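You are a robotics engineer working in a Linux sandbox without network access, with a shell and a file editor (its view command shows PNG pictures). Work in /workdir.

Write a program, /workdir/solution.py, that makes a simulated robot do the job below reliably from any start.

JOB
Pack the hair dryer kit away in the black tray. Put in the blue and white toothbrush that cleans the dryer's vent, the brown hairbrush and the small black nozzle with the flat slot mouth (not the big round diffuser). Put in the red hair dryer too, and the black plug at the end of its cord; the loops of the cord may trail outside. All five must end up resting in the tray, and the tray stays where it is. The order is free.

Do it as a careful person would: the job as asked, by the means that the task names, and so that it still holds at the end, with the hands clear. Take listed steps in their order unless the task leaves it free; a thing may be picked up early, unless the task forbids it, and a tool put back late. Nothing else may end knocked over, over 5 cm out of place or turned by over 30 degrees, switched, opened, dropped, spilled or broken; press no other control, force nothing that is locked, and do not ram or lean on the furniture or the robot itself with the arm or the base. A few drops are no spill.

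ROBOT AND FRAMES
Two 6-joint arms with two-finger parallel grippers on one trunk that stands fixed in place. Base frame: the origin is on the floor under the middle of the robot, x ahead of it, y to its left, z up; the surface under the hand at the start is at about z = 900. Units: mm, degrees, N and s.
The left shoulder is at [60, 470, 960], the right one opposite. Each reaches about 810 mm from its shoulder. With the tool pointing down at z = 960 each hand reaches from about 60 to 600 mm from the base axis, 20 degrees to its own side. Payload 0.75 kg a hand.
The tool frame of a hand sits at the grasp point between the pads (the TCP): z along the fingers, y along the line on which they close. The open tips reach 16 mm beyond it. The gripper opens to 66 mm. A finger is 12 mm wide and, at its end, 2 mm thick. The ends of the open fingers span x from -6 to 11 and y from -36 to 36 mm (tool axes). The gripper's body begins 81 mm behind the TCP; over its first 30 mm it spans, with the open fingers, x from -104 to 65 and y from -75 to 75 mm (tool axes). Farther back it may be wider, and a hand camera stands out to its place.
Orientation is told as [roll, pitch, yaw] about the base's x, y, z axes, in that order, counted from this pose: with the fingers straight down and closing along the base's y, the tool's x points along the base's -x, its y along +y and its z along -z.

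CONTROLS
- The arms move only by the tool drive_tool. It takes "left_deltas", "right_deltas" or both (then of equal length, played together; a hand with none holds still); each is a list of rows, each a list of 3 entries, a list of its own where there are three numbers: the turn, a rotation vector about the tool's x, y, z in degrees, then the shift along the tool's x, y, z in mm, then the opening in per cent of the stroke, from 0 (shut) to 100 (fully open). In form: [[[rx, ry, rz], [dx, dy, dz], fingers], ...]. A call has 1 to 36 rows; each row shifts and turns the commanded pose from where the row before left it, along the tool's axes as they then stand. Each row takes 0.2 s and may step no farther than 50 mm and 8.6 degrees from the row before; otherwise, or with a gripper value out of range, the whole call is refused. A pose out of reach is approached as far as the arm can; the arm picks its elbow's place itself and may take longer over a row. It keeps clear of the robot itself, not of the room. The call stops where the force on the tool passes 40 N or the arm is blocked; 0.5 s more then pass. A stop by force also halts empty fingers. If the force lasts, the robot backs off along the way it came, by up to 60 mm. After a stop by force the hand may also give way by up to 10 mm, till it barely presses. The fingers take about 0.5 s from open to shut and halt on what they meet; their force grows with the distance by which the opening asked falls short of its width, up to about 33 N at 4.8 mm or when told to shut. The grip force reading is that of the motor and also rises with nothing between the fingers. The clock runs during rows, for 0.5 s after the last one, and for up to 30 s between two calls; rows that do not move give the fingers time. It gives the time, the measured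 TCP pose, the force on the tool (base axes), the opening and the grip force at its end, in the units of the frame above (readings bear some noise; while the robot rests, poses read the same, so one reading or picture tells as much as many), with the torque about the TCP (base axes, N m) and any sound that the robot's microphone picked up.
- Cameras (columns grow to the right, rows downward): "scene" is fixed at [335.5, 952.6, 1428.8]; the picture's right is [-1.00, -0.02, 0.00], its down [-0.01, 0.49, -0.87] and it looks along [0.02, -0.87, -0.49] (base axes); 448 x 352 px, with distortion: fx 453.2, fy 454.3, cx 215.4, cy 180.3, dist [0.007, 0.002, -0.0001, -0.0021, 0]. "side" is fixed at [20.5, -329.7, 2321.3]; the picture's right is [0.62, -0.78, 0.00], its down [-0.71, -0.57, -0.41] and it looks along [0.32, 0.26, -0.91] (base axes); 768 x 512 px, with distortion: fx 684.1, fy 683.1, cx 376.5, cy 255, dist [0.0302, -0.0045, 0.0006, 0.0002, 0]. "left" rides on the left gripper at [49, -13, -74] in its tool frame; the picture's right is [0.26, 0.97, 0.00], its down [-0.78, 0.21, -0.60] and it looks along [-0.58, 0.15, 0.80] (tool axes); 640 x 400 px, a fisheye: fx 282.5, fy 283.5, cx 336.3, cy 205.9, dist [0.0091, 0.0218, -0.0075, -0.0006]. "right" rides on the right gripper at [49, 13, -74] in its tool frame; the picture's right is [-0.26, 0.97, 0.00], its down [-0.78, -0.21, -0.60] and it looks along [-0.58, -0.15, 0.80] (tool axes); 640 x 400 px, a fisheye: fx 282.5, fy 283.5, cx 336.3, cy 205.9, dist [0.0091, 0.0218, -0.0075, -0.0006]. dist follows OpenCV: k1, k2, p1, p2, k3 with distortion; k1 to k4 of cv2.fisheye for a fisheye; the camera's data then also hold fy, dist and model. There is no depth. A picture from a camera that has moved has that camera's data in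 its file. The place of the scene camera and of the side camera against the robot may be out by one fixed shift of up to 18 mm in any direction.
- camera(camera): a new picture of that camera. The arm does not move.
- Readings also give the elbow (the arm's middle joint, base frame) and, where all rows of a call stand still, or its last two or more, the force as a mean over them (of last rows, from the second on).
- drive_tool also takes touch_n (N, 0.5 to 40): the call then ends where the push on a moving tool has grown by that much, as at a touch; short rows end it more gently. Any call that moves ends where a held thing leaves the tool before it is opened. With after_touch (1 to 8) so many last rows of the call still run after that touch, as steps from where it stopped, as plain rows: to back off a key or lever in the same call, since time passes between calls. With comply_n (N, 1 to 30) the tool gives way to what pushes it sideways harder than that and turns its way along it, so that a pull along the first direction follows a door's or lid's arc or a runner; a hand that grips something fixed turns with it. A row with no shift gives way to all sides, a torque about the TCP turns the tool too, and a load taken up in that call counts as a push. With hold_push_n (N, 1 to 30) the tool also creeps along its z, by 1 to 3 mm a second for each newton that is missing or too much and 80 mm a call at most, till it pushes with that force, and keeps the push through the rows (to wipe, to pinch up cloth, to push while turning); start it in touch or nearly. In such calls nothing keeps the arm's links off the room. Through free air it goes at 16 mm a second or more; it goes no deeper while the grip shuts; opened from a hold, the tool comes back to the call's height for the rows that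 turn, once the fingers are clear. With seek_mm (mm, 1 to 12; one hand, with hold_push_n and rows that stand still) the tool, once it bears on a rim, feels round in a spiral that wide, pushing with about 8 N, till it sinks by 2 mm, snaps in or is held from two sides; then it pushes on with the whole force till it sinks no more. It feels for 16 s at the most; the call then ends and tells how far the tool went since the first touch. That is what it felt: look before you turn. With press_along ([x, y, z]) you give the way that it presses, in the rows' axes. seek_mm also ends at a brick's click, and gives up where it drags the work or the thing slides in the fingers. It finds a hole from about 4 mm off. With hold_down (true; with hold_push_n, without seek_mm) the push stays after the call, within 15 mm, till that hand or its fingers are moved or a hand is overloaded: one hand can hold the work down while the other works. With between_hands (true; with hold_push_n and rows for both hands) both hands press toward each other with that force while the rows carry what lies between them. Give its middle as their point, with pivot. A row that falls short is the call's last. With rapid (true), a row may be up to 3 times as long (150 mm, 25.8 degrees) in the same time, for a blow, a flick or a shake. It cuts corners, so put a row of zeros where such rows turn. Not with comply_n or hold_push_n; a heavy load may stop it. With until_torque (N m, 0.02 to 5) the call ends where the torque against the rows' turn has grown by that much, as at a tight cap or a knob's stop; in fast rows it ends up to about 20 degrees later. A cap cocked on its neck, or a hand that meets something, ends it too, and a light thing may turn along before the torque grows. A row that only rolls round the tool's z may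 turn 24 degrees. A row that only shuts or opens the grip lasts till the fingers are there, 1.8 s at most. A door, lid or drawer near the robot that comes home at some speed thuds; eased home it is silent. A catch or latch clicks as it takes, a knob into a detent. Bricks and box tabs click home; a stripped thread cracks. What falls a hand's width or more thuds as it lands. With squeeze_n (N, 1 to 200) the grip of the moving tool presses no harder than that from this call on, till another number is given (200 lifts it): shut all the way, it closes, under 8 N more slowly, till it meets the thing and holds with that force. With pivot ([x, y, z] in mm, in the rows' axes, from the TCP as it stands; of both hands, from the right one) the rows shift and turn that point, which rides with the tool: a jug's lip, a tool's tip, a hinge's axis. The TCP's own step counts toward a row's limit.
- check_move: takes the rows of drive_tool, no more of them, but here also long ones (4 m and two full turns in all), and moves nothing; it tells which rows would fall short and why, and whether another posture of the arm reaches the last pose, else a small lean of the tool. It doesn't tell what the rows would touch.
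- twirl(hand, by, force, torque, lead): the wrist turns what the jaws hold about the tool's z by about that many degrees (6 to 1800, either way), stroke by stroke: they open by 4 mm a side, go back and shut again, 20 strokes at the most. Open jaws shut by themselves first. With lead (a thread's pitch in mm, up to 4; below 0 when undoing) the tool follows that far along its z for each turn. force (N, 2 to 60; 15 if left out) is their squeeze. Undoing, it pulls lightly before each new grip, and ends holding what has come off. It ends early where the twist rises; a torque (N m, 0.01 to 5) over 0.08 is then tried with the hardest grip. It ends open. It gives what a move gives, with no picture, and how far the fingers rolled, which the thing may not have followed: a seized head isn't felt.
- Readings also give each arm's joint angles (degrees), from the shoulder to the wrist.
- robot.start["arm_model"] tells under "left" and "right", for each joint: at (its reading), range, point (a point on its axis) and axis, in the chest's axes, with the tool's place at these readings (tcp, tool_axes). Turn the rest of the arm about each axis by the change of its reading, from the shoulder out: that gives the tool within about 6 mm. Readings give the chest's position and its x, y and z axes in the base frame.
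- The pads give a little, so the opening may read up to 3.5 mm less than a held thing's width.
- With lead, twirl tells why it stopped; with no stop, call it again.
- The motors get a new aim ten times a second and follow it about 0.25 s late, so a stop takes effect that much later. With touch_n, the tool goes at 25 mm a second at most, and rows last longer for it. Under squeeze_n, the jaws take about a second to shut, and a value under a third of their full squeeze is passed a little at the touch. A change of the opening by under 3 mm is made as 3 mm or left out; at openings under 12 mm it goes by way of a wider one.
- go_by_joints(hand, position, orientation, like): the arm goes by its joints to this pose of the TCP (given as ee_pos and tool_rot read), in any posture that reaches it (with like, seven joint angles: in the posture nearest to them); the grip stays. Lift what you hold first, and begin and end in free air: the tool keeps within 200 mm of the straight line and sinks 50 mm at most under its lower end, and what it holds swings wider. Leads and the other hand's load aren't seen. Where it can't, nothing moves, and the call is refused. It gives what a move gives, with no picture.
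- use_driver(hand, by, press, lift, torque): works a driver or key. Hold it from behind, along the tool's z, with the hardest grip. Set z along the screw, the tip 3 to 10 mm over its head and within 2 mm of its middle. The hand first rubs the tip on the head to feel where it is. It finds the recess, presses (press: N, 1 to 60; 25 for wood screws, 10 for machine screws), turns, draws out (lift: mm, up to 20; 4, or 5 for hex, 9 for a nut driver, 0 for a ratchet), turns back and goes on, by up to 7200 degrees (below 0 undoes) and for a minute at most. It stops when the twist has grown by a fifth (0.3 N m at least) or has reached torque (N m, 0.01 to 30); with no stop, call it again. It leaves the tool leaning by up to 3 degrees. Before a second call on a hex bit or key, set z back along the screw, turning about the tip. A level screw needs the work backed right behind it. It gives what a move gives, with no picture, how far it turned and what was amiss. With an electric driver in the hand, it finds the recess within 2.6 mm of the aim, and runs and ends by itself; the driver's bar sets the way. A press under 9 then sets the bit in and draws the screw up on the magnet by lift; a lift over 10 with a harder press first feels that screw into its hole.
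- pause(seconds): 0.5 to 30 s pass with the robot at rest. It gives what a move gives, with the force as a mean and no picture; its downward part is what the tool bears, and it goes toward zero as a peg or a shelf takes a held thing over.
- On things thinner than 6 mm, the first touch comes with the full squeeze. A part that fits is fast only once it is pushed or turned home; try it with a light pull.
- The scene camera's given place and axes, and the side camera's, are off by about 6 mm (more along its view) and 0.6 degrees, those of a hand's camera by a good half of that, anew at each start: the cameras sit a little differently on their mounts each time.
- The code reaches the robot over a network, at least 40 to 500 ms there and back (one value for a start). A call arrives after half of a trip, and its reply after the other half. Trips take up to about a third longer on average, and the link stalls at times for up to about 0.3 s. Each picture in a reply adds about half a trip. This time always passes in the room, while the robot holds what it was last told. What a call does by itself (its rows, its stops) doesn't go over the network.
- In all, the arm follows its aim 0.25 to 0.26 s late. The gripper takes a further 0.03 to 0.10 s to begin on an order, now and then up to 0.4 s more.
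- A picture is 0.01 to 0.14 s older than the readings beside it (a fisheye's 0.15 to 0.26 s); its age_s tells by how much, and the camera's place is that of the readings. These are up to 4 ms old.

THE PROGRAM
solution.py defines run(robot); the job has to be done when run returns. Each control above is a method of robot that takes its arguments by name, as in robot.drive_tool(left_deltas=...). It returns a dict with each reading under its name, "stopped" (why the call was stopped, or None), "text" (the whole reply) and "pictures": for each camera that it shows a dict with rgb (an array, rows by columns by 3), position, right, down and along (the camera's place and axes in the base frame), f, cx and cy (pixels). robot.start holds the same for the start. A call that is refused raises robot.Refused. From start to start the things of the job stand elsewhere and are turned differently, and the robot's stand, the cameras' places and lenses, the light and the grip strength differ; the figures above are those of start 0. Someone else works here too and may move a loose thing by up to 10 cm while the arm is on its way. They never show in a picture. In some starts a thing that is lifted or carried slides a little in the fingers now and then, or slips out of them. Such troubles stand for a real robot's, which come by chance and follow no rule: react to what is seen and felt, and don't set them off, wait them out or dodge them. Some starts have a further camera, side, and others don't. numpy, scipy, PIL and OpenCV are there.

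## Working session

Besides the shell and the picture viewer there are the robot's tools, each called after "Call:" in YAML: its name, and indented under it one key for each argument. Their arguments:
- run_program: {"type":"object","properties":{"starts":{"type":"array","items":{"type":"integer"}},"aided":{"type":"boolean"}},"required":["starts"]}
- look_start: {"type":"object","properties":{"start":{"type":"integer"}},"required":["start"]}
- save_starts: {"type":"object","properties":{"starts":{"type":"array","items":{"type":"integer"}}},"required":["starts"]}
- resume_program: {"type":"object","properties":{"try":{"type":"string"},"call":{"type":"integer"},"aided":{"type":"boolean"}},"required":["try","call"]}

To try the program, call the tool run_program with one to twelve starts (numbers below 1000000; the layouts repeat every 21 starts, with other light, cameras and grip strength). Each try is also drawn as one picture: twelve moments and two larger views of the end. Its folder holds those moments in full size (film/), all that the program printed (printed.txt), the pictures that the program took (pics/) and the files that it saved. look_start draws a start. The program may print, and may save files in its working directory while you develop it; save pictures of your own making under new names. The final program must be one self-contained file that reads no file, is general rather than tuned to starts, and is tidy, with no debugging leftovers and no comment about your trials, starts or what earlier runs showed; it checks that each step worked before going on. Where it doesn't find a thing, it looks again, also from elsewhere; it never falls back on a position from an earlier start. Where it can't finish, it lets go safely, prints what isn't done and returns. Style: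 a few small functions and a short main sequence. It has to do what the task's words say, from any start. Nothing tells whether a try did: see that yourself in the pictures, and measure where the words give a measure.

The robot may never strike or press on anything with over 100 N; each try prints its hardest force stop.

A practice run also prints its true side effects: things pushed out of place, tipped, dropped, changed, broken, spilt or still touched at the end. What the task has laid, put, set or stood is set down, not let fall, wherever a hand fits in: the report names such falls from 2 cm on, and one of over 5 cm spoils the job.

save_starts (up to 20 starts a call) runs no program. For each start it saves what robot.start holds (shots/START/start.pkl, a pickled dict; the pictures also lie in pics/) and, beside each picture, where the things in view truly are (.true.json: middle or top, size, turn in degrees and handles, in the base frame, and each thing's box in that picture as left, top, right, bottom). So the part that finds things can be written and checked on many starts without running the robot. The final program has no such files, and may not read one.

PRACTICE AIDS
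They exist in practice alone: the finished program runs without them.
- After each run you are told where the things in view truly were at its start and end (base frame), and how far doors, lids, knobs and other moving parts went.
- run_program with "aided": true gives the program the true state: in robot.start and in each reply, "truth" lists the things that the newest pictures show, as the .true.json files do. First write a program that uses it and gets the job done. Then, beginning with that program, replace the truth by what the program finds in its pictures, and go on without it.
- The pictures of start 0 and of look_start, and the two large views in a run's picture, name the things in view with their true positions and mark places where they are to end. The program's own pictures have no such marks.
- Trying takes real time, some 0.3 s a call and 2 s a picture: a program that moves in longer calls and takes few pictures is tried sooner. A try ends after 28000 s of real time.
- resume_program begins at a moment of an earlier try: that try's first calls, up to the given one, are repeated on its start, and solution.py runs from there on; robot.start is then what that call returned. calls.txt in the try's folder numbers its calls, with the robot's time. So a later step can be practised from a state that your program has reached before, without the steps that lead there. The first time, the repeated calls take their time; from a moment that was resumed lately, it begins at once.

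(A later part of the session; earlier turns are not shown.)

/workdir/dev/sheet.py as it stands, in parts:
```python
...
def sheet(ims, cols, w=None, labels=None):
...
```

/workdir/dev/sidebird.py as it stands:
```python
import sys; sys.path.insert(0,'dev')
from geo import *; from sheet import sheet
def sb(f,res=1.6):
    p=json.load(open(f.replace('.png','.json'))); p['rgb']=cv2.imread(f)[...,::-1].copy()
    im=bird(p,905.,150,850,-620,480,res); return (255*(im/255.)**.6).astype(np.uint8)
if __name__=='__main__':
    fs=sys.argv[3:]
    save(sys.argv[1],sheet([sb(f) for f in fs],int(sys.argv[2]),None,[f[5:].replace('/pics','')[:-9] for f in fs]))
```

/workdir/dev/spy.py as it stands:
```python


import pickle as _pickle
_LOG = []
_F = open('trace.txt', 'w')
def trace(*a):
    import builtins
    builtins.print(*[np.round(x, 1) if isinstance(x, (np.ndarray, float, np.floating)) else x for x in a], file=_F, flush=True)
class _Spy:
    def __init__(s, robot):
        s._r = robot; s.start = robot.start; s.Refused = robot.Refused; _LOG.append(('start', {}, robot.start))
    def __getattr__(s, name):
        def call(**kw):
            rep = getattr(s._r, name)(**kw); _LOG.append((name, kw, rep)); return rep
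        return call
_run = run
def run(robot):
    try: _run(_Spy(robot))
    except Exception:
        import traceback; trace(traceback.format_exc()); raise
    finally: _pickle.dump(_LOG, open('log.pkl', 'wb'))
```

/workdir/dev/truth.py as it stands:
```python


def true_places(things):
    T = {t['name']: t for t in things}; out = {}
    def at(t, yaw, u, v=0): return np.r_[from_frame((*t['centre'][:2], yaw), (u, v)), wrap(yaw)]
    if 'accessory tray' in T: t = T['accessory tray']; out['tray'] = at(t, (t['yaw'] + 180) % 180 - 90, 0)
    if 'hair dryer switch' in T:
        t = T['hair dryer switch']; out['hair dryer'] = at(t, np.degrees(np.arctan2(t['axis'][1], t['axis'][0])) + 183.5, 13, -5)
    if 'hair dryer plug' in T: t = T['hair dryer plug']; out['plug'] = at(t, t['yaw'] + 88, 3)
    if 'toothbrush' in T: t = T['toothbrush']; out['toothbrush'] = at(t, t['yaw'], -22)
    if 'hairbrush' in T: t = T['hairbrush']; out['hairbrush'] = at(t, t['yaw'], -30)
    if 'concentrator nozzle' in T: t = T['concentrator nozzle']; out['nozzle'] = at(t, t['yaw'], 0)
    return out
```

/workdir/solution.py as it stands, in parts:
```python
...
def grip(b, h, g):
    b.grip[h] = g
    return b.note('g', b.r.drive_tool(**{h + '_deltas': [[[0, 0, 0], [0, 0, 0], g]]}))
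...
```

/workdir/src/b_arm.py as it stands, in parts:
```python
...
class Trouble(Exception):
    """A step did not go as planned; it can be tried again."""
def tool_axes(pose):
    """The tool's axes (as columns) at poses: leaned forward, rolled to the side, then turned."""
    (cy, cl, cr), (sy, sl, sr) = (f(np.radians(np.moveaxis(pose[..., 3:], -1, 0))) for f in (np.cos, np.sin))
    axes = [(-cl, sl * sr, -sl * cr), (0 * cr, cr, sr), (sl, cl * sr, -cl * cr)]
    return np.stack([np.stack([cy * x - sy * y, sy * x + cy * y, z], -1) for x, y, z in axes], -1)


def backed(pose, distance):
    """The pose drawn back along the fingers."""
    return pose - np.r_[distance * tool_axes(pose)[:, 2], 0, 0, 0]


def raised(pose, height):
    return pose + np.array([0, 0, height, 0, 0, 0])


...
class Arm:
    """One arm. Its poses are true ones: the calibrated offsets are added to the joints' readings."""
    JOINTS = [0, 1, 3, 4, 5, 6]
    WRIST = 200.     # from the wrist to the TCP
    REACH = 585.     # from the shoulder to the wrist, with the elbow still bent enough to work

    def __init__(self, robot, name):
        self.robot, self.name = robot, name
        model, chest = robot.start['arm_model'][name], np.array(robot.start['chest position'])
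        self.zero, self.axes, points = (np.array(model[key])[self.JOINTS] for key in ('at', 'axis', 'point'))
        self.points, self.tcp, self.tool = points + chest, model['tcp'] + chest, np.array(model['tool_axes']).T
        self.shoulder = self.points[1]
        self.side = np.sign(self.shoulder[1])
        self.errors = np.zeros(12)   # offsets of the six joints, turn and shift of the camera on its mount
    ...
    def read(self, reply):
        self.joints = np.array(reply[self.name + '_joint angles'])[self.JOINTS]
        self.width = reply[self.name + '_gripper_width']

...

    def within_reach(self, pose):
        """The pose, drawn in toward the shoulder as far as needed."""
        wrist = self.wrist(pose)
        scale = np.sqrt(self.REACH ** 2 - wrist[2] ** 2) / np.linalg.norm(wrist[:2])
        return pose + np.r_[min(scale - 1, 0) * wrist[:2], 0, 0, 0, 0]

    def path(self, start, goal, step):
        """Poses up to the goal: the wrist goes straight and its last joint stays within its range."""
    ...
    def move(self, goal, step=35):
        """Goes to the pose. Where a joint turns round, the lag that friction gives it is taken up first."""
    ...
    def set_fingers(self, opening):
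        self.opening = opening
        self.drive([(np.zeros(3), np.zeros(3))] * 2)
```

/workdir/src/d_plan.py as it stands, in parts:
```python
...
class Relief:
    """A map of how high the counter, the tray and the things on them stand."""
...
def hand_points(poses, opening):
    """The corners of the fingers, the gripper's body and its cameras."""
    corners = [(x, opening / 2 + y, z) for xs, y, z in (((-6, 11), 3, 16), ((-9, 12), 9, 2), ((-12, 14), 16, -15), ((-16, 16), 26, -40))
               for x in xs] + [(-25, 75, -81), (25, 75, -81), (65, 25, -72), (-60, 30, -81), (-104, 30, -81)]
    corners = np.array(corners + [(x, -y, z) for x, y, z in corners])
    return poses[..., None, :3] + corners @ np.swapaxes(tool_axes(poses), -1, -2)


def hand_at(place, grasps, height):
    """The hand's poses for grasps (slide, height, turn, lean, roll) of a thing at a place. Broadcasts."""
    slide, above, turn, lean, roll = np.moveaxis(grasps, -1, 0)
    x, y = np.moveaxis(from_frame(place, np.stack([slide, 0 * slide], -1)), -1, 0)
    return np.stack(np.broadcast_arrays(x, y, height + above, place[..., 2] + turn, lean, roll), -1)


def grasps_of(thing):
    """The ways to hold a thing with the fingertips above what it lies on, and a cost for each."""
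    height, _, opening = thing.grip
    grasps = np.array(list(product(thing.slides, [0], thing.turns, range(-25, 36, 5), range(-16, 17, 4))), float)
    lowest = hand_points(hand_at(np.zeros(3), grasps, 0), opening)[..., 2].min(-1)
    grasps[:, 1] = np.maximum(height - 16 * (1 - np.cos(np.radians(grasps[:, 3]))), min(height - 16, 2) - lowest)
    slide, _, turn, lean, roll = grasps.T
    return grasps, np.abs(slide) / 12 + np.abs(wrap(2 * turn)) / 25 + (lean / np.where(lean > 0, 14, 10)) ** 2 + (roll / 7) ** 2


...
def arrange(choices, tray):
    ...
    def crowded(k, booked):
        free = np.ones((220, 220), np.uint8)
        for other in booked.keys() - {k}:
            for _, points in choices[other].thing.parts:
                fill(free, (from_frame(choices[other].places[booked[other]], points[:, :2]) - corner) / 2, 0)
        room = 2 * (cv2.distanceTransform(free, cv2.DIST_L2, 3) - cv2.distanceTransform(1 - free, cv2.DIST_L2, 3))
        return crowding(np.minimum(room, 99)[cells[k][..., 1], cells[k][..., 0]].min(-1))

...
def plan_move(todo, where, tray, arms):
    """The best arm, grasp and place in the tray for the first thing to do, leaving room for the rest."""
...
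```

View /workdir/v/a.png

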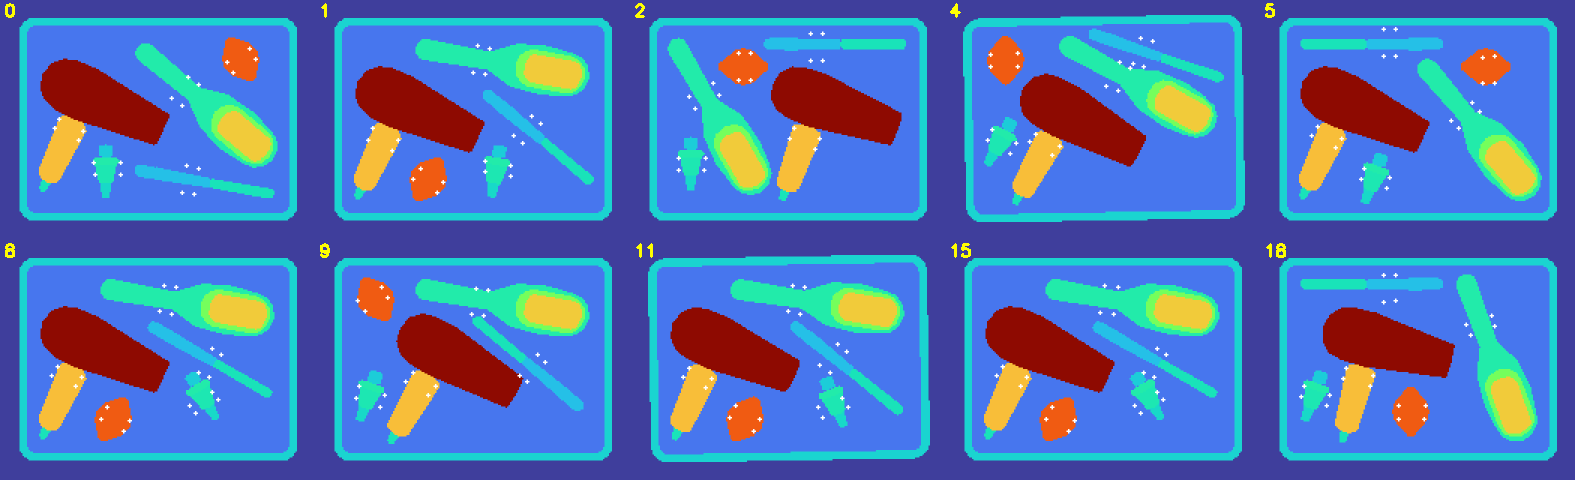

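```bash
cd /workdir; sed -i 's/room = 2 \* (cv2.distanceTransform(free, cv2.DIST_L2, 3) - cv2.distanceTransform(1 - free, cv2.DIST_L2, 3))/room = cv2.distanceTransform(free, cv2.DIST_L2, 3) - cv2.distanceTransform(1 - free, cv2.DIST_L2, 3)/; s/return crowding(np.minimum(room, 99)\[/return crowding(2 * np.minimum(room, 99)[/' src/d_plan.py
cat > src/e_handle.py <<'E'


# ---------------------------------------------------------------- handling

SAFE = 1025.   # the TCP's height between jobs


def above(arm, pose):
    """The pose drawn back to the safe height."""
    return arm.within_reach(backed(pose, max(SAFE - pose[2], 0) / -tool_axes(pose)[2, 2]))


def travel(arm, goal):
    """Takes the empty hand up, over to the goal and down to it."""
    if arm.pose[2] < SAFE - 15:
        arm.move(above(arm, arm.pose), step=20)
    arm.opening = STROKE
    arm.move(above(arm, goal))
    if goal[2] < SAFE:
        arm.move(goal, step=20)


def park(arm):
    travel(arm, np.r_[arm.shoulder[:2] + [230, 60 * arm.side], 1100, 0, 0, 0])


def take(arm, thing, pose):
    """Comes down round a thing in steps that correct each other, and shuts the fingers on it."""
    arm.opening = thing.grip[2]
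    for distance in (32, 18, 7, 0):
        miss = arm.move(backed(pose, distance), step=8)
        trace('   take', distance, arm.pose - backed(pose, distance))
        if distance < 30 and miss > 12:
            raise Trouble(f'the fingers met something over the {thing.name}')
    arm.set_fingers(0)
    trace('   width', arm.width)
    check_hold(arm, thing)


def check_hold(arm, thing):
    if not .45 * thing.grip[1] < arm.width < thing.grip[1] + 12:
        raise Trouble(f'the {thing.name} is not in the fingers')


def carry_height(arm, thing, plan, relief, start):
    """The height of the TCP at which the thing and the hand clear all that lies on their way."""
    poses = arm.path(start, hand_at(plan.goal, plan.grasp, FLOOR), 15)
    places = poses[:, [0, 1, 3]] - [0, 0, plan.grasp[2]]
    under = relief.height(from_frame(places[:, None], footprint(thing) - [plan.grasp[0], 0]), 12).max()
    points = hand_points(poses, thing.grip[1])
    return max(under + plan.grasp[1], (relief.height(points, 12) - points[..., 2] + poses[:, 2:3]).max()) + 18


def bring(arm, thing, plan, relief):
    """Lifts the held thing just clear of what is in its way, carries it over and sets it down."""
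    start, put = arm.pose, hand_at(plan.goal, plan.grasp, FLOOR)
    height = carry_height(arm, thing, plan, relief, start)
    lifted, over = raised(start, height - start[2]), raised(put, height - put[2])
    trace('   height', height - start[2])
    for pose in (raised(start, 15), lifted, *arm.path(lifted, over, 110), raised(put, 18), raised(put, 8), raised(put, 2), raised(put, -2)):
        arm.move(arm.within_reach(pose, 598), step=20 if pose[2] > height - 1 else 8)
        trace('   bring', pose[:3], arm.pose - pose, arm.width)
        check_hold(arm, thing)


def let_go(arm):
    arm.set_fingers(min(arm.width + 14, STROKE))
    arm.move(backed(arm.pose, 30), step=10)
E
python3 - <<'E'
s=open('/workdir/src/b_arm.py').read()
s=s.replace("def within_reach(self, pose):","def within_reach(self, pose, reach=585):").replace("self.REACH ** 2","reach ** 2").replace("    REACH = 585.     # from the shoulder to the wrist, with the elbow still bent enough to work\n","")
open('/workdir/src/b_arm.py','w').write(s)
E
cat > dev/m1.py <<'E'


KIT = [DRYER, PLUG, HAIRBRUSH, TOOTHBRUSH, NOZZLE]
def run(robot):
    arms = [Arm(robot, n) for n in ('left', 'right')]
    P = true_places(robot.start['truth'])
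    def update(cam='side'):
        rep = robot.camera(camera=cam); P.update(true_places(rep['truth']))
        trace('  TRUE', cam, [(t['name'], t['centre'], t.get('yaw'), t.get('tilt')) for t in rep['truth'] if t['name'] in ('hair dryer', 'hair dryer plug', 'hairbrush', 'toothbrush', 'concentrator nozzle')])
    for a in arms: park(a)
    update()
    travel(arms[1], np.array([480, -330, 1060, -57, 10, 0.])); update('right')
    for k, t in enumerate(KIT):
        where = {o: P[o.name] for o in KIT}
        plan = plan_move(KIT[k:], where, P['tray'], arms); arm = plan.arm
        trace(t.name, arm.name, plan.cost, 'at', where[t], 'grasp', plan.grasp, 'goal', plan.goal, to_frame(P['tray'], plan.goal))
        for a in arms:
            if a is not arm and abs(a.pose[1]) < 480: park(a)
        try:
            pick = hand_at(where[t], plan.grasp, COUNTER)
            travel(arm, backed(pick, 70)); update(arm.name)
            pick = hand_at(P[t.name], plan.grasp, COUNTER)
            take(arm, t, pick)
            bring(arm, t, plan, Relief(P['tray'], [(o, p) for o, p in where.items() if o is not t]))
        except Trouble as e:
            trace('TROUBLE', e)
        let_go(arm); travel(arm, backed(arm.pose, 60)); update(arm.name)
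        if t is DRYER:
            travel(arm, np.array([330, P['tray'][1] - 270, 1050, 60, 0, 0.])); update('right'); park(arm)
        update()
    for a in arms: park(a)
    update()
    for p in ([0, 60, -60, 20], [-100, 120, -45, 20], [-120, 60, 0, 20]):
        travel(arms[0], arms[0].within_reach(np.r_[P['tray'][:2] + p[:2], 1070, p[2:], 0])); update('left')
    park(arms[0])
E
cat src/a_shapes.py src/b_arm.py src/d_plan.py src/e_handle.py dev/truth.py dev/m1.py dev/spy.py > solution.py
```

```text
(no output)
```

Call:
run_program:
  starts: [0,2,8]
  aided: true

```text
start 0: the program ran to its end; ended at 294 s after 149 calls; force stops 0; side effects: none; picture: runs/008_start0/film.png
truly, at the start (base frame, mm): toothbrush middle [550.0, 330.0, 908.0], turned -18.0 degrees; accessory tray middle [470.0, 130.0, 910.0], turned -90.0 degrees; hairbrush middle [342.0, 440.0, 920.0], turned -12.0 degrees; concentrator nozzle middle [373.0, 330.0, 928.0], turned -122.0 degrees; hair dryer plug middle [376.0, -40.0, 909.0], turned 92.0 degrees; hair dryer middle [600.0, -336.0, 921.0], turned 130.0 degrees; hair dryer cord middle [441.0, -216.0, 905.0]; hair dryer switch middle [620.0, -301.0, 942.0], slid to 0.0 (shut 0.0, open 22.0)
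truly, at the end (base frame, mm): toothbrush middle [462.0, 26.0, 912.0], turned -1.0 degrees; accessory tray middle [470.0, 130.0, 910.0], turned -90.0 degrees; hairbrush middle [526.0, 142.0, 924.0], turned -40.0 degrees; concentrator nozzle middle [578.0, 196.0, 932.0], turned -60.0 degrees; hair dryer plug middle [283.0, -25.0, 909.0], turned 101.0 degrees; hair dryer middle [389.0, 85.0, 930.0], turned -106.0 degrees; outlet switch middle [646.0, 695.0, 1017.0], turned to -12.0 degrees (shut -12.0, open 12.0); hair dryer cord middle [323.0, -172.0, 907.0]; fan wheel middle [361.0, 144.0, 943.0], turned to -2.1 degrees (shut 0.0, open 360.0)
truly, parts that move: hair dryer switch slides from 0 (shut) to 22 (open) mm: 0 at the start, 0 to 0 on the way, 0 at the end; outlet switch turns from -12 (shut) to 12 (open) degrees: -12 at the start, -12 to -12 on the way, -12 at the end; fan wheel turns from 0 (shut) to 360 (open) degrees: -2.5 at the start, -2.5 to -2.1 on the way, -2.1 at the end

start 2: the program ran to its end; ended at 282 s after 166 calls; force stops 0; side effects: none; picture: runs/008_start2/film.png
truly, at the start (base frame, mm): toothbrush middle [544.0, 228.0, 908.0], turned 3.0 degrees; accessory tray middle [470.0, 30.0, 910.0], turned -90.0 degrees; hairbrush middle [488.0, 430.0, 920.0], turned -56.0 degrees; concentrator nozzle middle [342.0, 232.0, 928.0], turned -19.0 degrees; hair dryer plug middle [376.0, -140.0, 909.0], turned 92.0 degrees; hair dryer middle [600.0, -436.0, 921.0], turned 130.0 degrees; hair dryer cord middle [440.0, -316.0, 905.0]
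truly, at the end (base frame, mm): toothbrush middle [486.0, 136.0, 912.0], turned -4.0 degrees; accessory tray middle [471.0, 29.0, 910.0], turned -90.0 degrees; hairbrush middle [348.0, 39.0, 924.0], turned -91.0 degrees; concentrator nozzle middle [415.0, 98.0, 932.0], turned -143.0 degrees; hair dryer plug middle [401.0, -19.0, 916.0], turned 28.0 degrees; hair dryer middle [522.0, -10.0, 930.0], turned -105.0 degrees; hair dryer cord middle [421.0, -271.0, 909.0]; outlet switch middle [646.0, 595.0, 1017.0], turned to -12.0 degrees (shut -12.0, open 12.0)
truly, parts that move: outlet switch turns from -12 (shut) to 12 (open) degrees: -12 at the start, -12 to -12 on the way, -12 at the end; hair dryer switch slides from 0 (shut) to 22 (open) mm: 0 at the start, 0 to 0 on the way, 0 at the end; fan wheel turns from 0 (shut) to 360 (open) degrees: 0 at the start, 0 to 0.9 on the way, 0.6 at the end

start 8: the program ran to its end; ended at 233 s after 145 calls; force stops 0; side effects: none; picture: runs/008_start8/film.png
truly, at the start (base frame, mm): toothbrush middle [566.0, 301.0, 908.0], turned 9.0 degrees; accessory tray middle [520.0, 130.0, 910.0], turned -90.0 degrees; hairbrush middle [592.0, 493.0, 920.0], turned -93.0 degrees; concentrator nozzle middle [372.0, 342.0, 928.0], turned -166.0 degrees; hair dryer plug middle [426.0, -40.0, 909.0], turned 92.0 degrees; hair dryer middle [650.0, -336.0, 921.0], turned 130.0 degrees; hair dryer cord middle [491.0, -216.0, 905.0]
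truly, at the end (base frame, mm): toothbrush middle [560.0, 319.0, 907.0], turned 14.0 degrees; accessory tray middle [520.0, 136.0, 910.0], turned -92.0 degrees; hairbrush middle [606.0, 144.0, 924.0], turned -62.0 degrees; concentrator nozzle middle [502.0, 221.0, 932.0], turned 58.0 degrees; hair dryer plug middle [338.0, -12.0, 909.0], turned 99.0 degrees; hair dryer middle [440.0, 99.0, 930.0], turned -106.0 degrees; fan wheel middle [412.0, 158.0, 943.0], turned to -1.3 degrees (shut 0.0, open 360.0); hair dryer cord middle [378.0, -162.0, 908.0]; outlet switch middle [696.0, 695.0, 1017.0], turned to -12.0 degrees (shut -12.0, open 12.0)
truly, parts that move: outlet switch turns from -12 (shut) to 12 (open) degrees: -12 at the start, -12 to -12 on the way, -12 at the end; hair dryer switch slides from 0 (shut) to 22 (open) mm: 0 at the start, 0 to 0 on the way, 0 at the end; fan wheel turns from 0 (shut) to 360 (open) degrees: -1.3 at the start, -1.3 to -1.3 on the way, -1.3 at the end
```

```bash
cd /workdir; grep -v TRUE runs/008_start8/trace.txt | cut -c1-150 | head -120; grep TRUE runs/008_start8/trace.txt | grep -o "('hair dryer plug[^)]*)" | uniq; python3 dev/sidebird.py v/a.png 3 $(for s in 0 2 8; do ls runs/008_start$s/pics/*side.png | sed -n 3p; done) $(for s in 0 2 8; do ls runs/008_start$s/pics/*side.png | tail -1; done)
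```

```text
hair dryer right 26.0 at [ 672.8 -314.6  -57.3] grasp [ 0.  29.8  0.  35.  16. ] goal [400. 100.  65.] [-120.  -30.   65.]
   take 32 [0.3 1.  1.4 0.3 0.3 0.2]
   take 18 [ 0.7 -0.4  0.4  0.1  0.   0. ]
   take 7 [-0.4  0.6 -1.  -0.1 -0.2 -0.3]
   take 0 [-0.1  0.   0.3 -0.4 -0.1  0.1]
   width 35.1
   height 36.9
   bring [ 674.3 -314.   945.8] [ -3.   -0.7 -10.7  -0.3  -0.5  -1.4] 35.1
   bring [ 674.3 -314.   967.8] [-0.2 -0.3 -5.2  0.1 -0.4 -0.8] 35.1
   bring [ 669.7 -273.3  967.8] [ 2.  -1.  -0.2 -0.4  0.6  0.3] 35.1
   bring [ 660.9 -230.7  967.8] [-1.  -0.1 -1.6  0.2 -0.1 -0.1] 35.1
   bring [ 647.6 -187.   967.8] [ 0.  -1.   0.9 -0.  -0.1 -0.3] 35.1
   bring [ 629.7 -143.2  967.8] [-1.3 -0.6 -0.4  0.2  0.5 -0.6] 35.1
   bring [ 607.2 -100.2  967.8] [-0.6 -1.5 -2.5 -0.1 -0.4 -0.2] 35.1
   bring [580.4 -58.8 967.8] [ 1.3  0.2  5.4  0.3  0.9 -0.1] 35.1
   bring [549.7 -19.8 967.8] [ 0.4 -0.1  5.6  0.1  0.2  0.2] 35.1
   bring [515.6  16.2 967.8] [ 0.   0.3 -0.2  0.3 -0.1 -0.2] 35.1
   bring [478.7  48.4 967.8] [ 0.2 -1.3 -0.2 -0.3  0.1 -0.4] 35.1
   bring [439.9  76.4 967.8] [-0.2  0.8  0.3  0.3  0.1 -0.4] 35.1
   bring [400.  100.  967.8] [ 1.7 -0.1  0.6  0.1  0.2 -0. ] 35.1
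   bring [400.  100.  954.8] [-0.9 -0.3 -2.6 -0.2 -0.3 -0.1] 35.1
   bring [400.  100.  944.8] [-0.7  1.1  1.  -0.   0.2  0.3] 35.1
   bring [400.  100.  938.8] [0.  0.5 1.3 0.  0.1 0.3] 35.3
   bring [400.  100.  934.8] [ 0.7 -0.3 -0.5  0.  -0.1 -0.1] 35.3
plug right 33.8 at [ 344.1  -30.7 -167. ] grasp [  0.   24.8 180.  -25.   16. ] goal [450.  50.  90.] [-70. -80.  90.]
   take 32 [-2.4  1.  -8.6 -0.2 -1.  -0.5]
   take 18 [3.2 1.1 3.3 0.3 0.9 0.8]
   take 7 [ 0.8 -0.5  3.9  0.2  0.5  0.3]
   take 0 [ 3.5 -0.7  9.6  0.   0.7  0.4]
   width 0.0
TROUBLE the plug is not in the fingers
hairbrush left 6.6 at [593.6 523.  -93. ] grasp [ 0. 23.  0. 25.  4.] goal [591.  163.5 298. ] [ 70.  30. 298.]
   take 32 [-0.3 -1.5 -5.7 -0.1  0.4 -0.7]
   take 18 [ 0.1 -0.2 -0.4 -0.2 -0.2  0.2]
   take 7 [ 0.2  0.8  2.2 -0.  -0.2  0.1]
   take 0 [ 0.1  0.1  0.2  0.2 -0.3 -0. ]
   width 22.9
   height 37.7
   bring [593.8 522.8 938.3] [ 1.1  0.2  2.1  0.1  0.  -0. ] 22.9
   bring [593.8 522.8 961. ] [-1.  -0.3 -5.2  0.   0.1 -0.4] 22.9
   bring [593.8 449.1 961. ] [-0.9 -1.4  0.7 -0.2  0.   0.5] 22.7
   bring [593.6 376.3 961. ] [ 0.   1.4 -1.7 -0.1 -0.5 -0.1] 22.7
   bring [593.2 304.5 961. ] [ 1.3 -0.1  3.4  0.  -0.   0.4] 22.9
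   bring [592.3 233.6 961. ] [ 1.2  1.1  2.1 -0.1 -0.3  0.2] 22.7
   bring [591.  163.5 961. ] [-1.4  0.2 -1.6  0.2 -0.3 -0. ] 22.5
   bring [591.  163.5 948. ] [ 1.100e+00 -1.400e+00  1.700e+00 -3.597e+02  2.000e-01  1.000e-01] 22.5
   bring [591.  163.5 938. ] [ 0.000e+00 -3.000e-01 -3.900e+00 -3.599e+02  1.000e-01  0.000e+00] 22.7
   bring [591.  163.5 932. ] [ 5.000e-01  7.000e-01  1.600e+00 -3.599e+02  1.000e-01  1.000e-01] 22.7
   bring [591.  163.5 928. ] [ 3.000e-01  8.000e-01  5.200e+00 -3.599e+02  4.000e-01  3.000e-01] 22.7
toothbrush left 28.0 at [544.3 297.6   9. ] grasp [  0.   20.9 180.  -10.  -16. ] goal [472.8 217.7 168. ] [-50.  80. 168.]
   take 32 [-5.000e-01 -1.600e+00  1.800e+00 -3.598e+02 -1.000e-01  2.000e-01]
   take 18 [-1.000e-01  2.200e+00 -4.000e-01 -3.599e+02 -1.000e-01 -1.000e-01]
   take 7 [ 2.0e-01 -1.2e+00  9.0e-01 -3.6e+02 -2.0e-01  1.0e-01]
   take 0 [ 1.400e+00  5.000e-01  1.500e+00 -3.599e+02 -4.000e-01 -1.000e-01]
   width 11.5
   height 73.4
   bring [545.6 298.1 936.6] [-0.8  0.4 -4.9 -0.2  0.6 -0.1] 12.4
TROUBLE the left arm stopped: stopped in row 1 (left hand): the held thing left the tool; the commanded pose is now the measured one
nozzle left 2.6 at [ 372.  342. -166.] grasp [ 0. 19.  0.  0.  0.] goal [502.8 216.6  58. ] [-20.  80.  58.]
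   take 32 [ 0.6 -0.3  0.9  0.  -0.2  0.1]
   take 18 [-0.8  0.3 -0.9  0.   0.2 -0.2]
   take 7 [ 0.3 -1.2  1.  -0.5  0.2  0.1]
   take 0 [ 0.2  0.2 -1.3  0.1 -0.1 -0.1]
   width 47.0
   height 39.8
   bring [372.4 341.8 932.2] [-0.4  0.9 -0.4  0.1  0.1 -0.3] 47.0
   bring [372.4 341.8 957. ] [ 0.7 -0.6 -0.7 -0.4  0.1  0.1] 47.0
   bring [383.2 331.4 957. ] [-0.4 -0.1  2.7  0.4 -0.2  0.4] 47.0
   bring [394.  320.9 957. ] [-1.3  0.5 -0.9 -0.3  0.1  0.1] 47.0
   bring [404.8 310.4 957. ] [ 0.2  0.7 -0.4  0.2 -0.1 -0.2] 47.0
   bring [415.7 300.  957. ] [ 0.4  0.  -0.4 -0.3 -0.1 -0. ] 47.0
   bring [426.6 289.5 957. ] [-0.5 -0.2  1.5  0.3  0.1  0. ] 47.0
   bring [437.5 279.1 957. ] [ 0.6 -0.3 -0.3 -0.1 -0.3 -0. ] 47.0
   bring [448.4 268.6 957. ] [ 0.4  0.6  0.1  0.   0.2 -0.1] 47.0
   bring [459.3 258.2 957. ] [ 0.3 -1.  -0.8  0.1  0.1  0.1] 47.0
   bring [470.2 247.8 957. ] [ 0.6 -0.1 -0.2 -0.2 -0.  -0.1] 47.0
   bring [481.1 237.4 957. ] [-0.9  1.3  0.2  0.1 -0.   0.2] 47.0
   bring [491.9 227.  957. ] [ 0.3 -0.2 -0.8  0.  -0.1 -0.1] 47.0
   bring [502.8 216.6 957. ] [-0.2 -0.9  0.1  0.2  0.   0.1] 47.0
   bring [502.8 216.6 944. ] [-0.6 -0.7 -1.4 -0.2  0.  -0.1] 47.0
   bring [502.8 216.6 934. ] [ 0.5  1.4  0.4 -0.  -0.1  0.1] 47.0
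   bring [502.8 216.6 928. ] [ 1.   0.1  0.6  0.1 -0.1 -0.1] 47.0
   bring [502.8 216.6 924. ] [-0.6 -1.  -0.9 -0.  -0.1 -0. ] 47.0
('hair dryer plug', [426.0, -40.0, 909.0], 92.0, 93)
('hair dryer plug', [347.0, -30.0, 908.0], 105.0, 94)
('hair dryer plug', [338.0, -12.0, 909.0], 99.0, 93)
```

View /workdir/v/a.png

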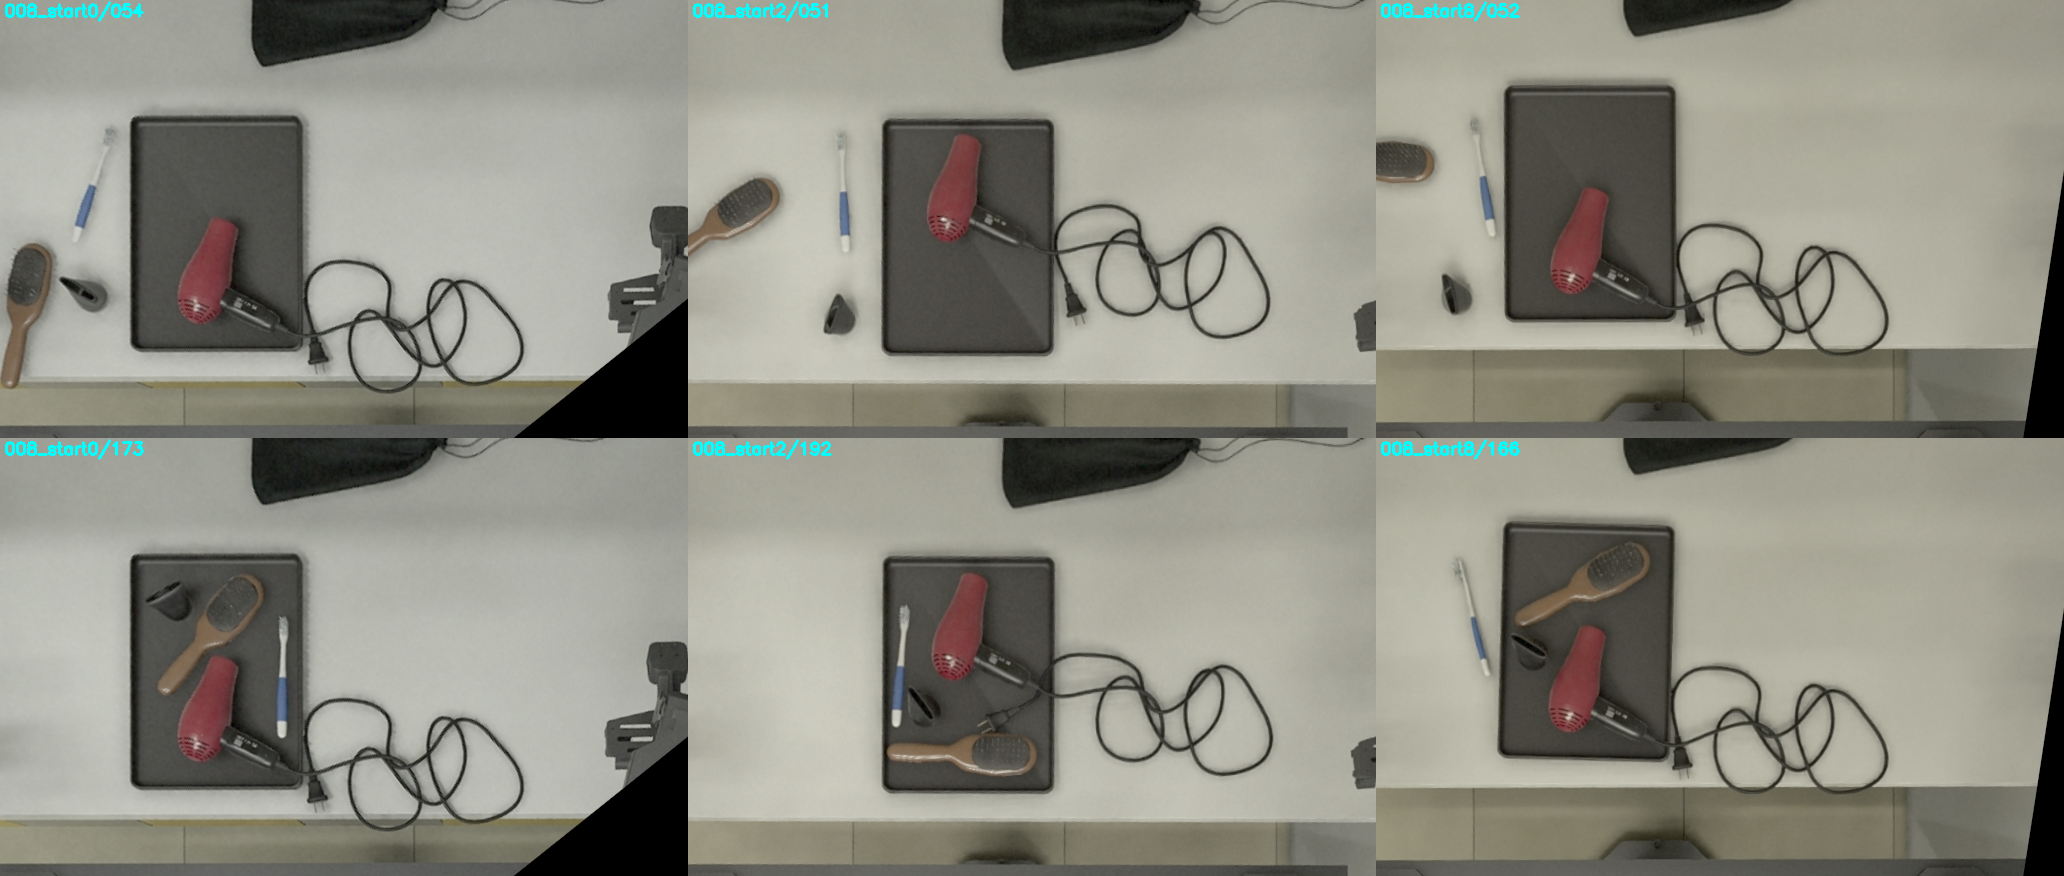

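```bash
cd /workdir; python3 - <<'E'
s=open('src/a_shapes.py').read()
s=s.replace("    slides: tuple = (0,)","    roll: int = 8              # how far the hand may be rolled to the side\n    slides: tuple = (0,)")
s=s.replace("(25, 32, 60), yaws","(25, 32, 60), roll=16, yaws")
s=s.replace("(17, 25, 48), yaws=(40, 161, 10), wish=lambda x, y, yaw: ((yaw - 90) / 25) ** 2 + ((y + 60) / 20) ** 2)","(16, 25, 44), roll=12, yaws=(80, 201, 10), wish=lambda x, y, yaw: ((yaw - 120) / 40) ** 2 + ((y + 70) / 20) ** 2 + ((x - 50) / 25) ** 2)")
open('src/a_shapes.py','w').write(s)
s=open('src/d_plan.py').read()
s=s.replace("range(-16, 17, 4)","range(-thing.roll, thing.roll + 1, 4)")
open('src/d_plan.py','w').write(s)
s=open('dev/m1.py').read()
s=s.replace("KIT = [DRYER, PLUG,","KIT = [PLUG, DRYER,").replace("enumerate(KIT):","enumerate(KIT[:2]):")
s=s.replace("        if t is DRYER:\n            travel(arm, np.array([330, P['tray'][1] - 270, 1050, 60, 0, 0.])); update('right'); park(arm)\n","        park(arm)\n")
s=s.replace("for p in ([0, 60, -60, 20], [-100, 120, -45, 20], [-120, 60, 0, 20]):","for p in ([0, 0, -60, 20],):")
open('dev/m1.py','w').write(s)
s=open('dev/spy.py').read()
s=s.replace("_LOG = []","_LOG = []\nnp.set_printoptions(suppress=True, linewidth=200)")
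open('dev/spy.py','w').write(s)
E
cat src/a_shapes.py src/b_arm.py src/d_plan.py src/e_handle.py dev/truth.py dev/m1.py dev/spy.py > solution.py
```

```text
(no output)
```

Call:
run_program:
  starts: [0,2,5,8]
  aided: true

```text
start 0: the program ran to its end; ended at 144 s after 63 calls; force stops 0; side effects: none; picture: runs/009_start0/film.png
truly, at the start (base frame, mm): toothbrush middle [550.0, 330.0, 908.0], turned -18.0 degrees; accessory tray middle [470.0, 130.0, 910.0], turned -90.0 degrees; hairbrush middle [342.0, 440.0, 920.0], turned -12.0 degrees; concentrator nozzle middle [373.0, 330.0, 928.0], turned -122.0 degrees; hair dryer plug middle [376.0, -40.0, 909.0], turned 92.0 degrees; hair dryer middle [600.0, -336.0, 921.0], turned 130.0 degrees; hair dryer cord middle [441.0, -216.0, 905.0]; hair dryer switch middle [620.0, -301.0, 942.0], slid to 0.0 (shut 0.0, open 22.0)
truly, at the end (base frame, mm): toothbrush middle [550.0, 330.0, 908.0], turned -18.0 degrees; accessory tray middle [470.0, 130.0, 910.0], turned -90.0 degrees; hairbrush middle [342.0, 440.0, 920.0], turned -12.0 degrees; concentrator nozzle middle [373.0, 330.0, 928.0], turned -122.0 degrees; hair dryer plug middle [297.0, -27.0, 908.0], turned 101.0 degrees; hair dryer middle [399.0, 92.0, 930.0], turned -100.0 degrees; outlet switch middle [646.0, 695.0, 1017.0], turned to -12.0 degrees (shut -12.0, open 12.0); hair dryer cord middle [342.0, -174.0, 907.0]
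truly, parts that move: hair dryer switch slides from 0 (shut) to 22 (open) mm: 0 at the start, 0 to 0 on the way, 0 at the end; outlet switch turns from -12 (shut) to 12 (open) degrees: -12 at the start, -12 to -12 on the way, -12 at the end

start 2: the program ran to its end; ended at 132 s after 70 calls; force stops 0; side effects: none; picture: runs/009_start2/film.png
truly, at the start (base frame, mm): toothbrush middle [544.0, 228.0, 908.0], turned 3.0 degrees; accessory tray middle [470.0, 30.0, 910.0], turned -90.0 degrees; hairbrush middle [488.0, 430.0, 920.0], turned -56.0 degrees; concentrator nozzle middle [342.0, 232.0, 928.0], turned -19.0 degrees; hair dryer plug middle [376.0, -140.0, 909.0], turned 92.0 degrees; hair dryer middle [600.0, -436.0, 921.0], turned 130.0 degrees; hair dryer cord middle [440.0, -316.0, 905.0]
truly, at the end (base frame, mm): toothbrush middle [544.0, 228.0, 908.0], turned 3.0 degrees; accessory tray middle [470.0, 30.0, 910.0], turned -90.0 degrees; hairbrush middle [488.0, 430.0, 920.0], turned -56.0 degrees; concentrator nozzle middle [342.0, 232.0, 928.0], turned -19.0 degrees; hair dryer plug middle [456.0, 2.0, 915.0], turned 52.0 degrees; hair dryer middle [427.0, 1.0, 930.0], turned -100.0 degrees; hair dryer cord middle [360.0, -233.0, 910.0]; outlet switch middle [646.0, 595.0, 1017.0], turned to -12.0 degrees (shut -12.0, open 12.0)
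truly, parts that move: outlet switch turns from -12 (shut) to 12 (open) degrees: -12 at the start, -12 to -12 on the way, -12 at the end; hair dryer switch slides from 0 (shut) to 22 (open) mm: 0 at the start, 0 to 0 on the way, 0 at the end; fan wheel turns from 0 (shut) to 360 (open) degrees: 0 at the start, 0 to 1 on the way, 1 at the end

start 5: the program ran to its end; ended at 153 s after 70 calls; force stops 0; side effects: none; picture: runs/009_start5/film.png
truly, at the start (base frame, mm): toothbrush middle [598.0, 285.0, 908.0], turned 19.0 degrees; accessory tray middle [520.0, 80.0, 910.0], turned -90.0 degrees; hairbrush middle [450.0, 491.0, 920.0], turned 152.0 degrees; concentrator nozzle middle [393.0, 263.0, 928.0], turned -174.0 degrees; hair dryer plug middle [426.0, -90.0, 909.0], turned 92.0 degrees; hair dryer middle [650.0, -386.0, 921.0], turned 130.0 degrees; hair dryer cord middle [491.0, -266.0, 905.0]
truly, at the end (base frame, mm): toothbrush middle [598.0, 285.0, 908.0], turned 19.0 degrees; accessory tray middle [522.0, 83.0, 910.0], turned -90.0 degrees; hairbrush middle [450.0, 491.0, 920.0], turned 152.0 degrees; concentrator nozzle middle [393.0, 263.0, 928.0], turned -174.0 degrees; hair dryer plug middle [376.0, 83.0, 912.0], turned 73.0 degrees; hair dryer middle [436.0, 52.0, 930.0], turned -105.0 degrees; hair dryer cord middle [376.0, -167.0, 909.0]; outlet switch middle [696.0, 645.0, 1017.0], turned to -12.0 degrees (shut -12.0, open 12.0)
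truly, parts that move: outlet switch turns from -12 (shut) to 12 (open) degrees: -12 at the start, -12 to -12 on the way, -12 at the end; hair dryer switch slides from 0 (shut) to 22 (open) mm: 0 at the start, 0 to 0 on the way, 0 at the end

start 8: the program ran to its end; ended at 121 s after 60 calls; force stops 0; side effects: none; picture: runs/009_start8/film.png
truly, at the start (base frame, mm): toothbrush middle [566.0, 301.0, 908.0], turned 9.0 degrees; accessory tray middle [520.0, 130.0, 910.0], turned -90.0 degrees; hairbrush middle [592.0, 493.0, 920.0], turned -93.0 degrees; concentrator nozzle middle [372.0, 342.0, 928.0], turned -166.0 degrees; hair dryer plug middle [426.0, -40.0, 909.0], turned 92.0 degrees; hair dryer middle [650.0, -336.0, 921.0], turned 130.0 degrees; hair dryer cord middle [491.0, -216.0, 905.0]
truly, at the end (base frame, mm): toothbrush middle [566.0, 301.0, 908.0], turned 9.0 degrees; accessory tray middle [521.0, 140.0, 910.0], turned -92.0 degrees; hairbrush middle [592.0, 493.0, 920.0], turned -93.0 degrees; concentrator nozzle middle [372.0, 342.0, 928.0], turned -166.0 degrees; hair dryer plug middle [328.0, -12.0, 908.0], turned 101.0 degrees; hair dryer middle [437.0, 89.0, 930.0], turned -114.0 degrees; hair dryer cord middle [367.0, -159.0, 907.0]; fan wheel middle [418.0, 152.0, 943.0], turned to -4.9 degrees (shut 0.0, open 360.0); outlet switch middle [696.0, 695.0, 1017.0], turned to -12.0 degrees (shut -12.0, open 12.0)
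truly, parts that move: outlet switch turns from -12 (shut) to 12 (open) degrees: -12 at the start, -12 to -12 on the way, -12 at the end; hair dryer switch slides from 0 (shut) to 22 (open) mm: 0 at the start, 0 to 0 on the way, 0 at the end; fan wheel turns from 0 (shut) to 360 (open) degrees: -4.9 at the start, -4.9 to -4.9 on the way, -4.9 at the end
```

```bash
cd /workdir; for s in 0 2 5 8; do echo == $s; grep -E "^(plug|hair|TROUBLE|   width|   take 0)" runs/009_start$s/trace.txt | cut -c1-170;  grep TRUE runs/009_start$s/trace.txt | grep -o "('hair dryer plug[^)]*)" | uniq | cut -c20- | tr '\n' ' '; echo; done; python3 dev/sidebird.py v/a.png 4 $(for s in 0 2 5 8; do ls runs/009_start$s/pics/*side.png | sed -n 3p; done) $(for s in 0 2 5 8; do ls runs/009_start$s/pics/*side.png | tail -1; done); python3 -c "
import cv2; a=cv2.imread('v/a.png'); cv2.imwrite('v/a.png',cv2.resize(a,None,fx=.7,fy=.7,interpolation=cv2.INTER_AREA))"
```

```text
== 0
plug left 8.7 at [ 373.  -40. -180.] grasp [  0.   22.4 180.   25.   -8. ] goal [520.  60. 130.] [ 50. -70. 130.]
   take 0 [-0.8 -1.9  9.1 -0.4  0.4 -0.8]
   width 0.0
TROUBLE the plug is not in the fingers
hair dryer right 10.5 at [ 622.8 -314.6  -57.3] grasp [ 0.  23.7  0.  35.   4. ] goal [360. 110.  70.] [-110.  -20.   70.]
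   take 0 [-0.1 -0.4 -0.4  0.  -0.1 -0. ]
   width 32.1
 [376.0, -40.0, 909.0], 92.0, 93)  [383.0, -58.0, 909.0], 98.0, 93)  [297.0, -27.0, 908.0], 101.0, 94) 
== 2
plug right 15.0 at [ 373. -140. -180.] grasp [  0.   23.6 180.   20.   12. ] goal [520. -50. 190.] [ 50. -80. 190.]
   take 0 [-0.3 -0.5 -2.2 -0.3 -0.5 -0.3]
   width 27.5
hair dryer right 6.4 at [ 622.8 -414.6  -57.3] grasp [ 0.  24.5  0.  15.   4. ] goal [390.   0.  70.] [-80. -30.  70.]
   take 0 [ 0.1  1.3  0.3  0.  -0.1  0.2]
   width 34.3
 [376.0, -140.0, 909.0], 92.0, 93)  [512.0, -47.0, 914.0], 70.0, 85)  [456.0, 2.0, 915.0], 52.0, 83) 
== 5
plug right 25.8 at [ 423.  -90. -180.] grasp [  0.   19.4 180.   30.    0. ] goal [500.   0. 200.] [-20. -80. 200.]
   take 0 [ 1.7  1.2  4.  -0.1  0.7  0.2]
   width 24.0
hair dryer right 18.2 at [ 672.8 -364.6  -57.3] grasp [ 0.  29.7  0.  30.  16. ] goal [402.  52.  65.] [-120.  -30.   65.]
   take 0 [ 0.5 -0.2 -1.1  0.2 -0.2  0.1]
   width 35.4
 [426.0, -90.0, 909.0], 92.0, 93)  [485.0, 4.0, 914.0], 85.0, 86)  [376.0, 83.0, 912.0], 73.0, 95) 
== 8
plug left 20.1 at [ 423.  -40. -180.] grasp [  0.   22.7 180.   35.   -8. ] goal [570.  60. 140.] [ 50. -70. 140.]
TROUBLE the fingers met something over the plug
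hair dryer right 29.6 at [ 672.8 -314.6  -57.3] grasp [ 0.  29.8  0.  35.  16. ] goal [399.7 104.2  58. ] [-120.  -40.   58.]
   take 0 [-1.5 -0.2 -1.5 -0.4 -0.3 -0.3]
   width 34.9
 [426.0, -40.0, 909.0], 92.0, 93)  [328.0, -12.0, 908.0], 101.0, 94) 
```

View /workdir/v/a.png

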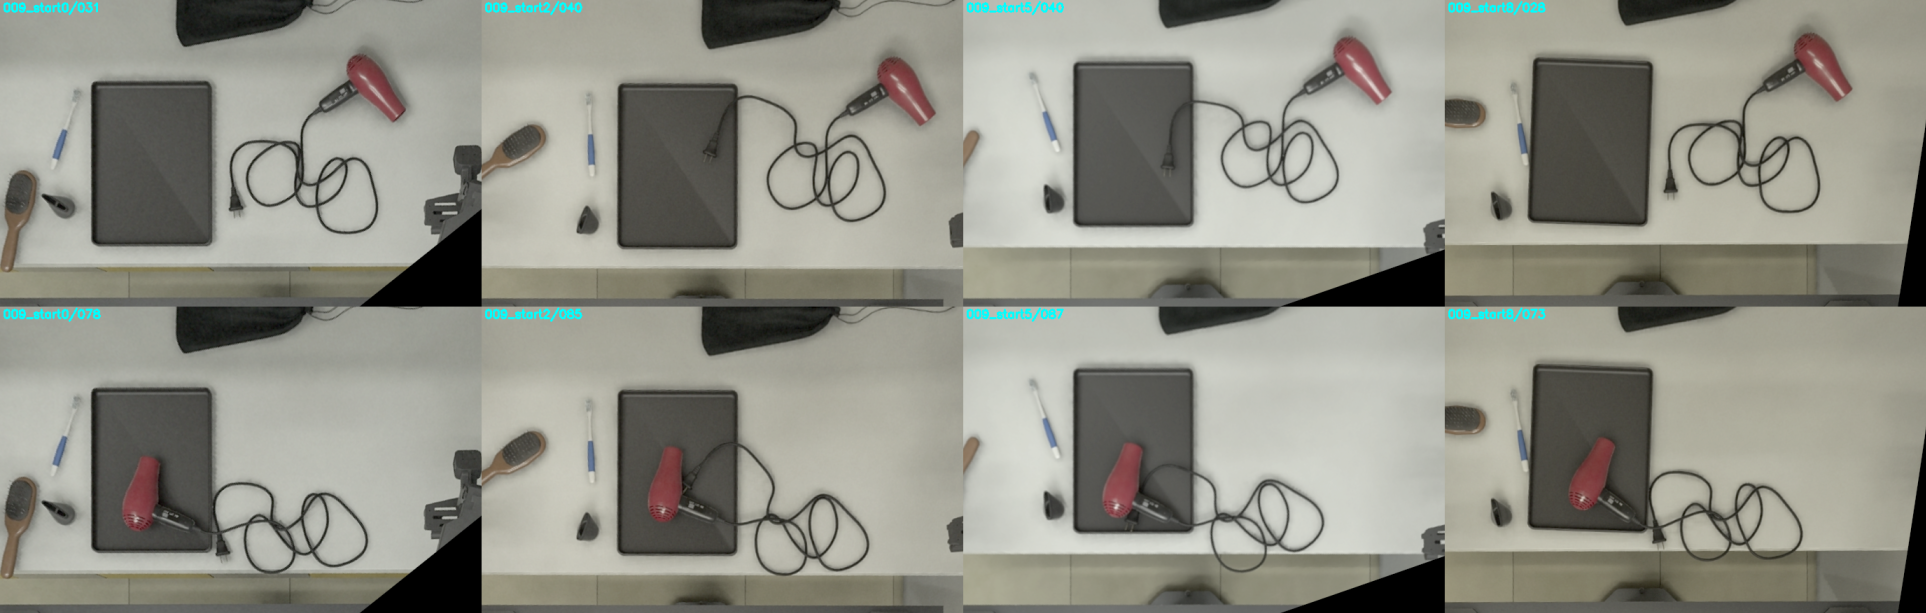

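```bash
cd /workdir; python3 - <<'E'
import glob,cv2,numpy as np,sys
sys.path.insert(0,'dev'); from sheet import sheet
fs=sorted(glob.glob('runs/008_start2/pics/*left.png'))[-3:]+sorted(glob.glob('runs/008_start2/pics/*right.png'))[-2:]+sorted(glob.glob('runs/008_start0/pics/*left.png'))[-2:]+sorted(glob.glob('runs/009_start5/pics/*left.png'))[-1:]+sorted(glob.glob('runs/008_start8/pics/*left.png'))[-2:-1]
ims=[(255*(cv2.imread(f)/255.)**.6).astype(np.uint8) for f in fs]
cv2.imwrite('v/a.png',sheet(ims,3,None,[f[5:] for f in fs]))
E
```

```text
(no output)
```

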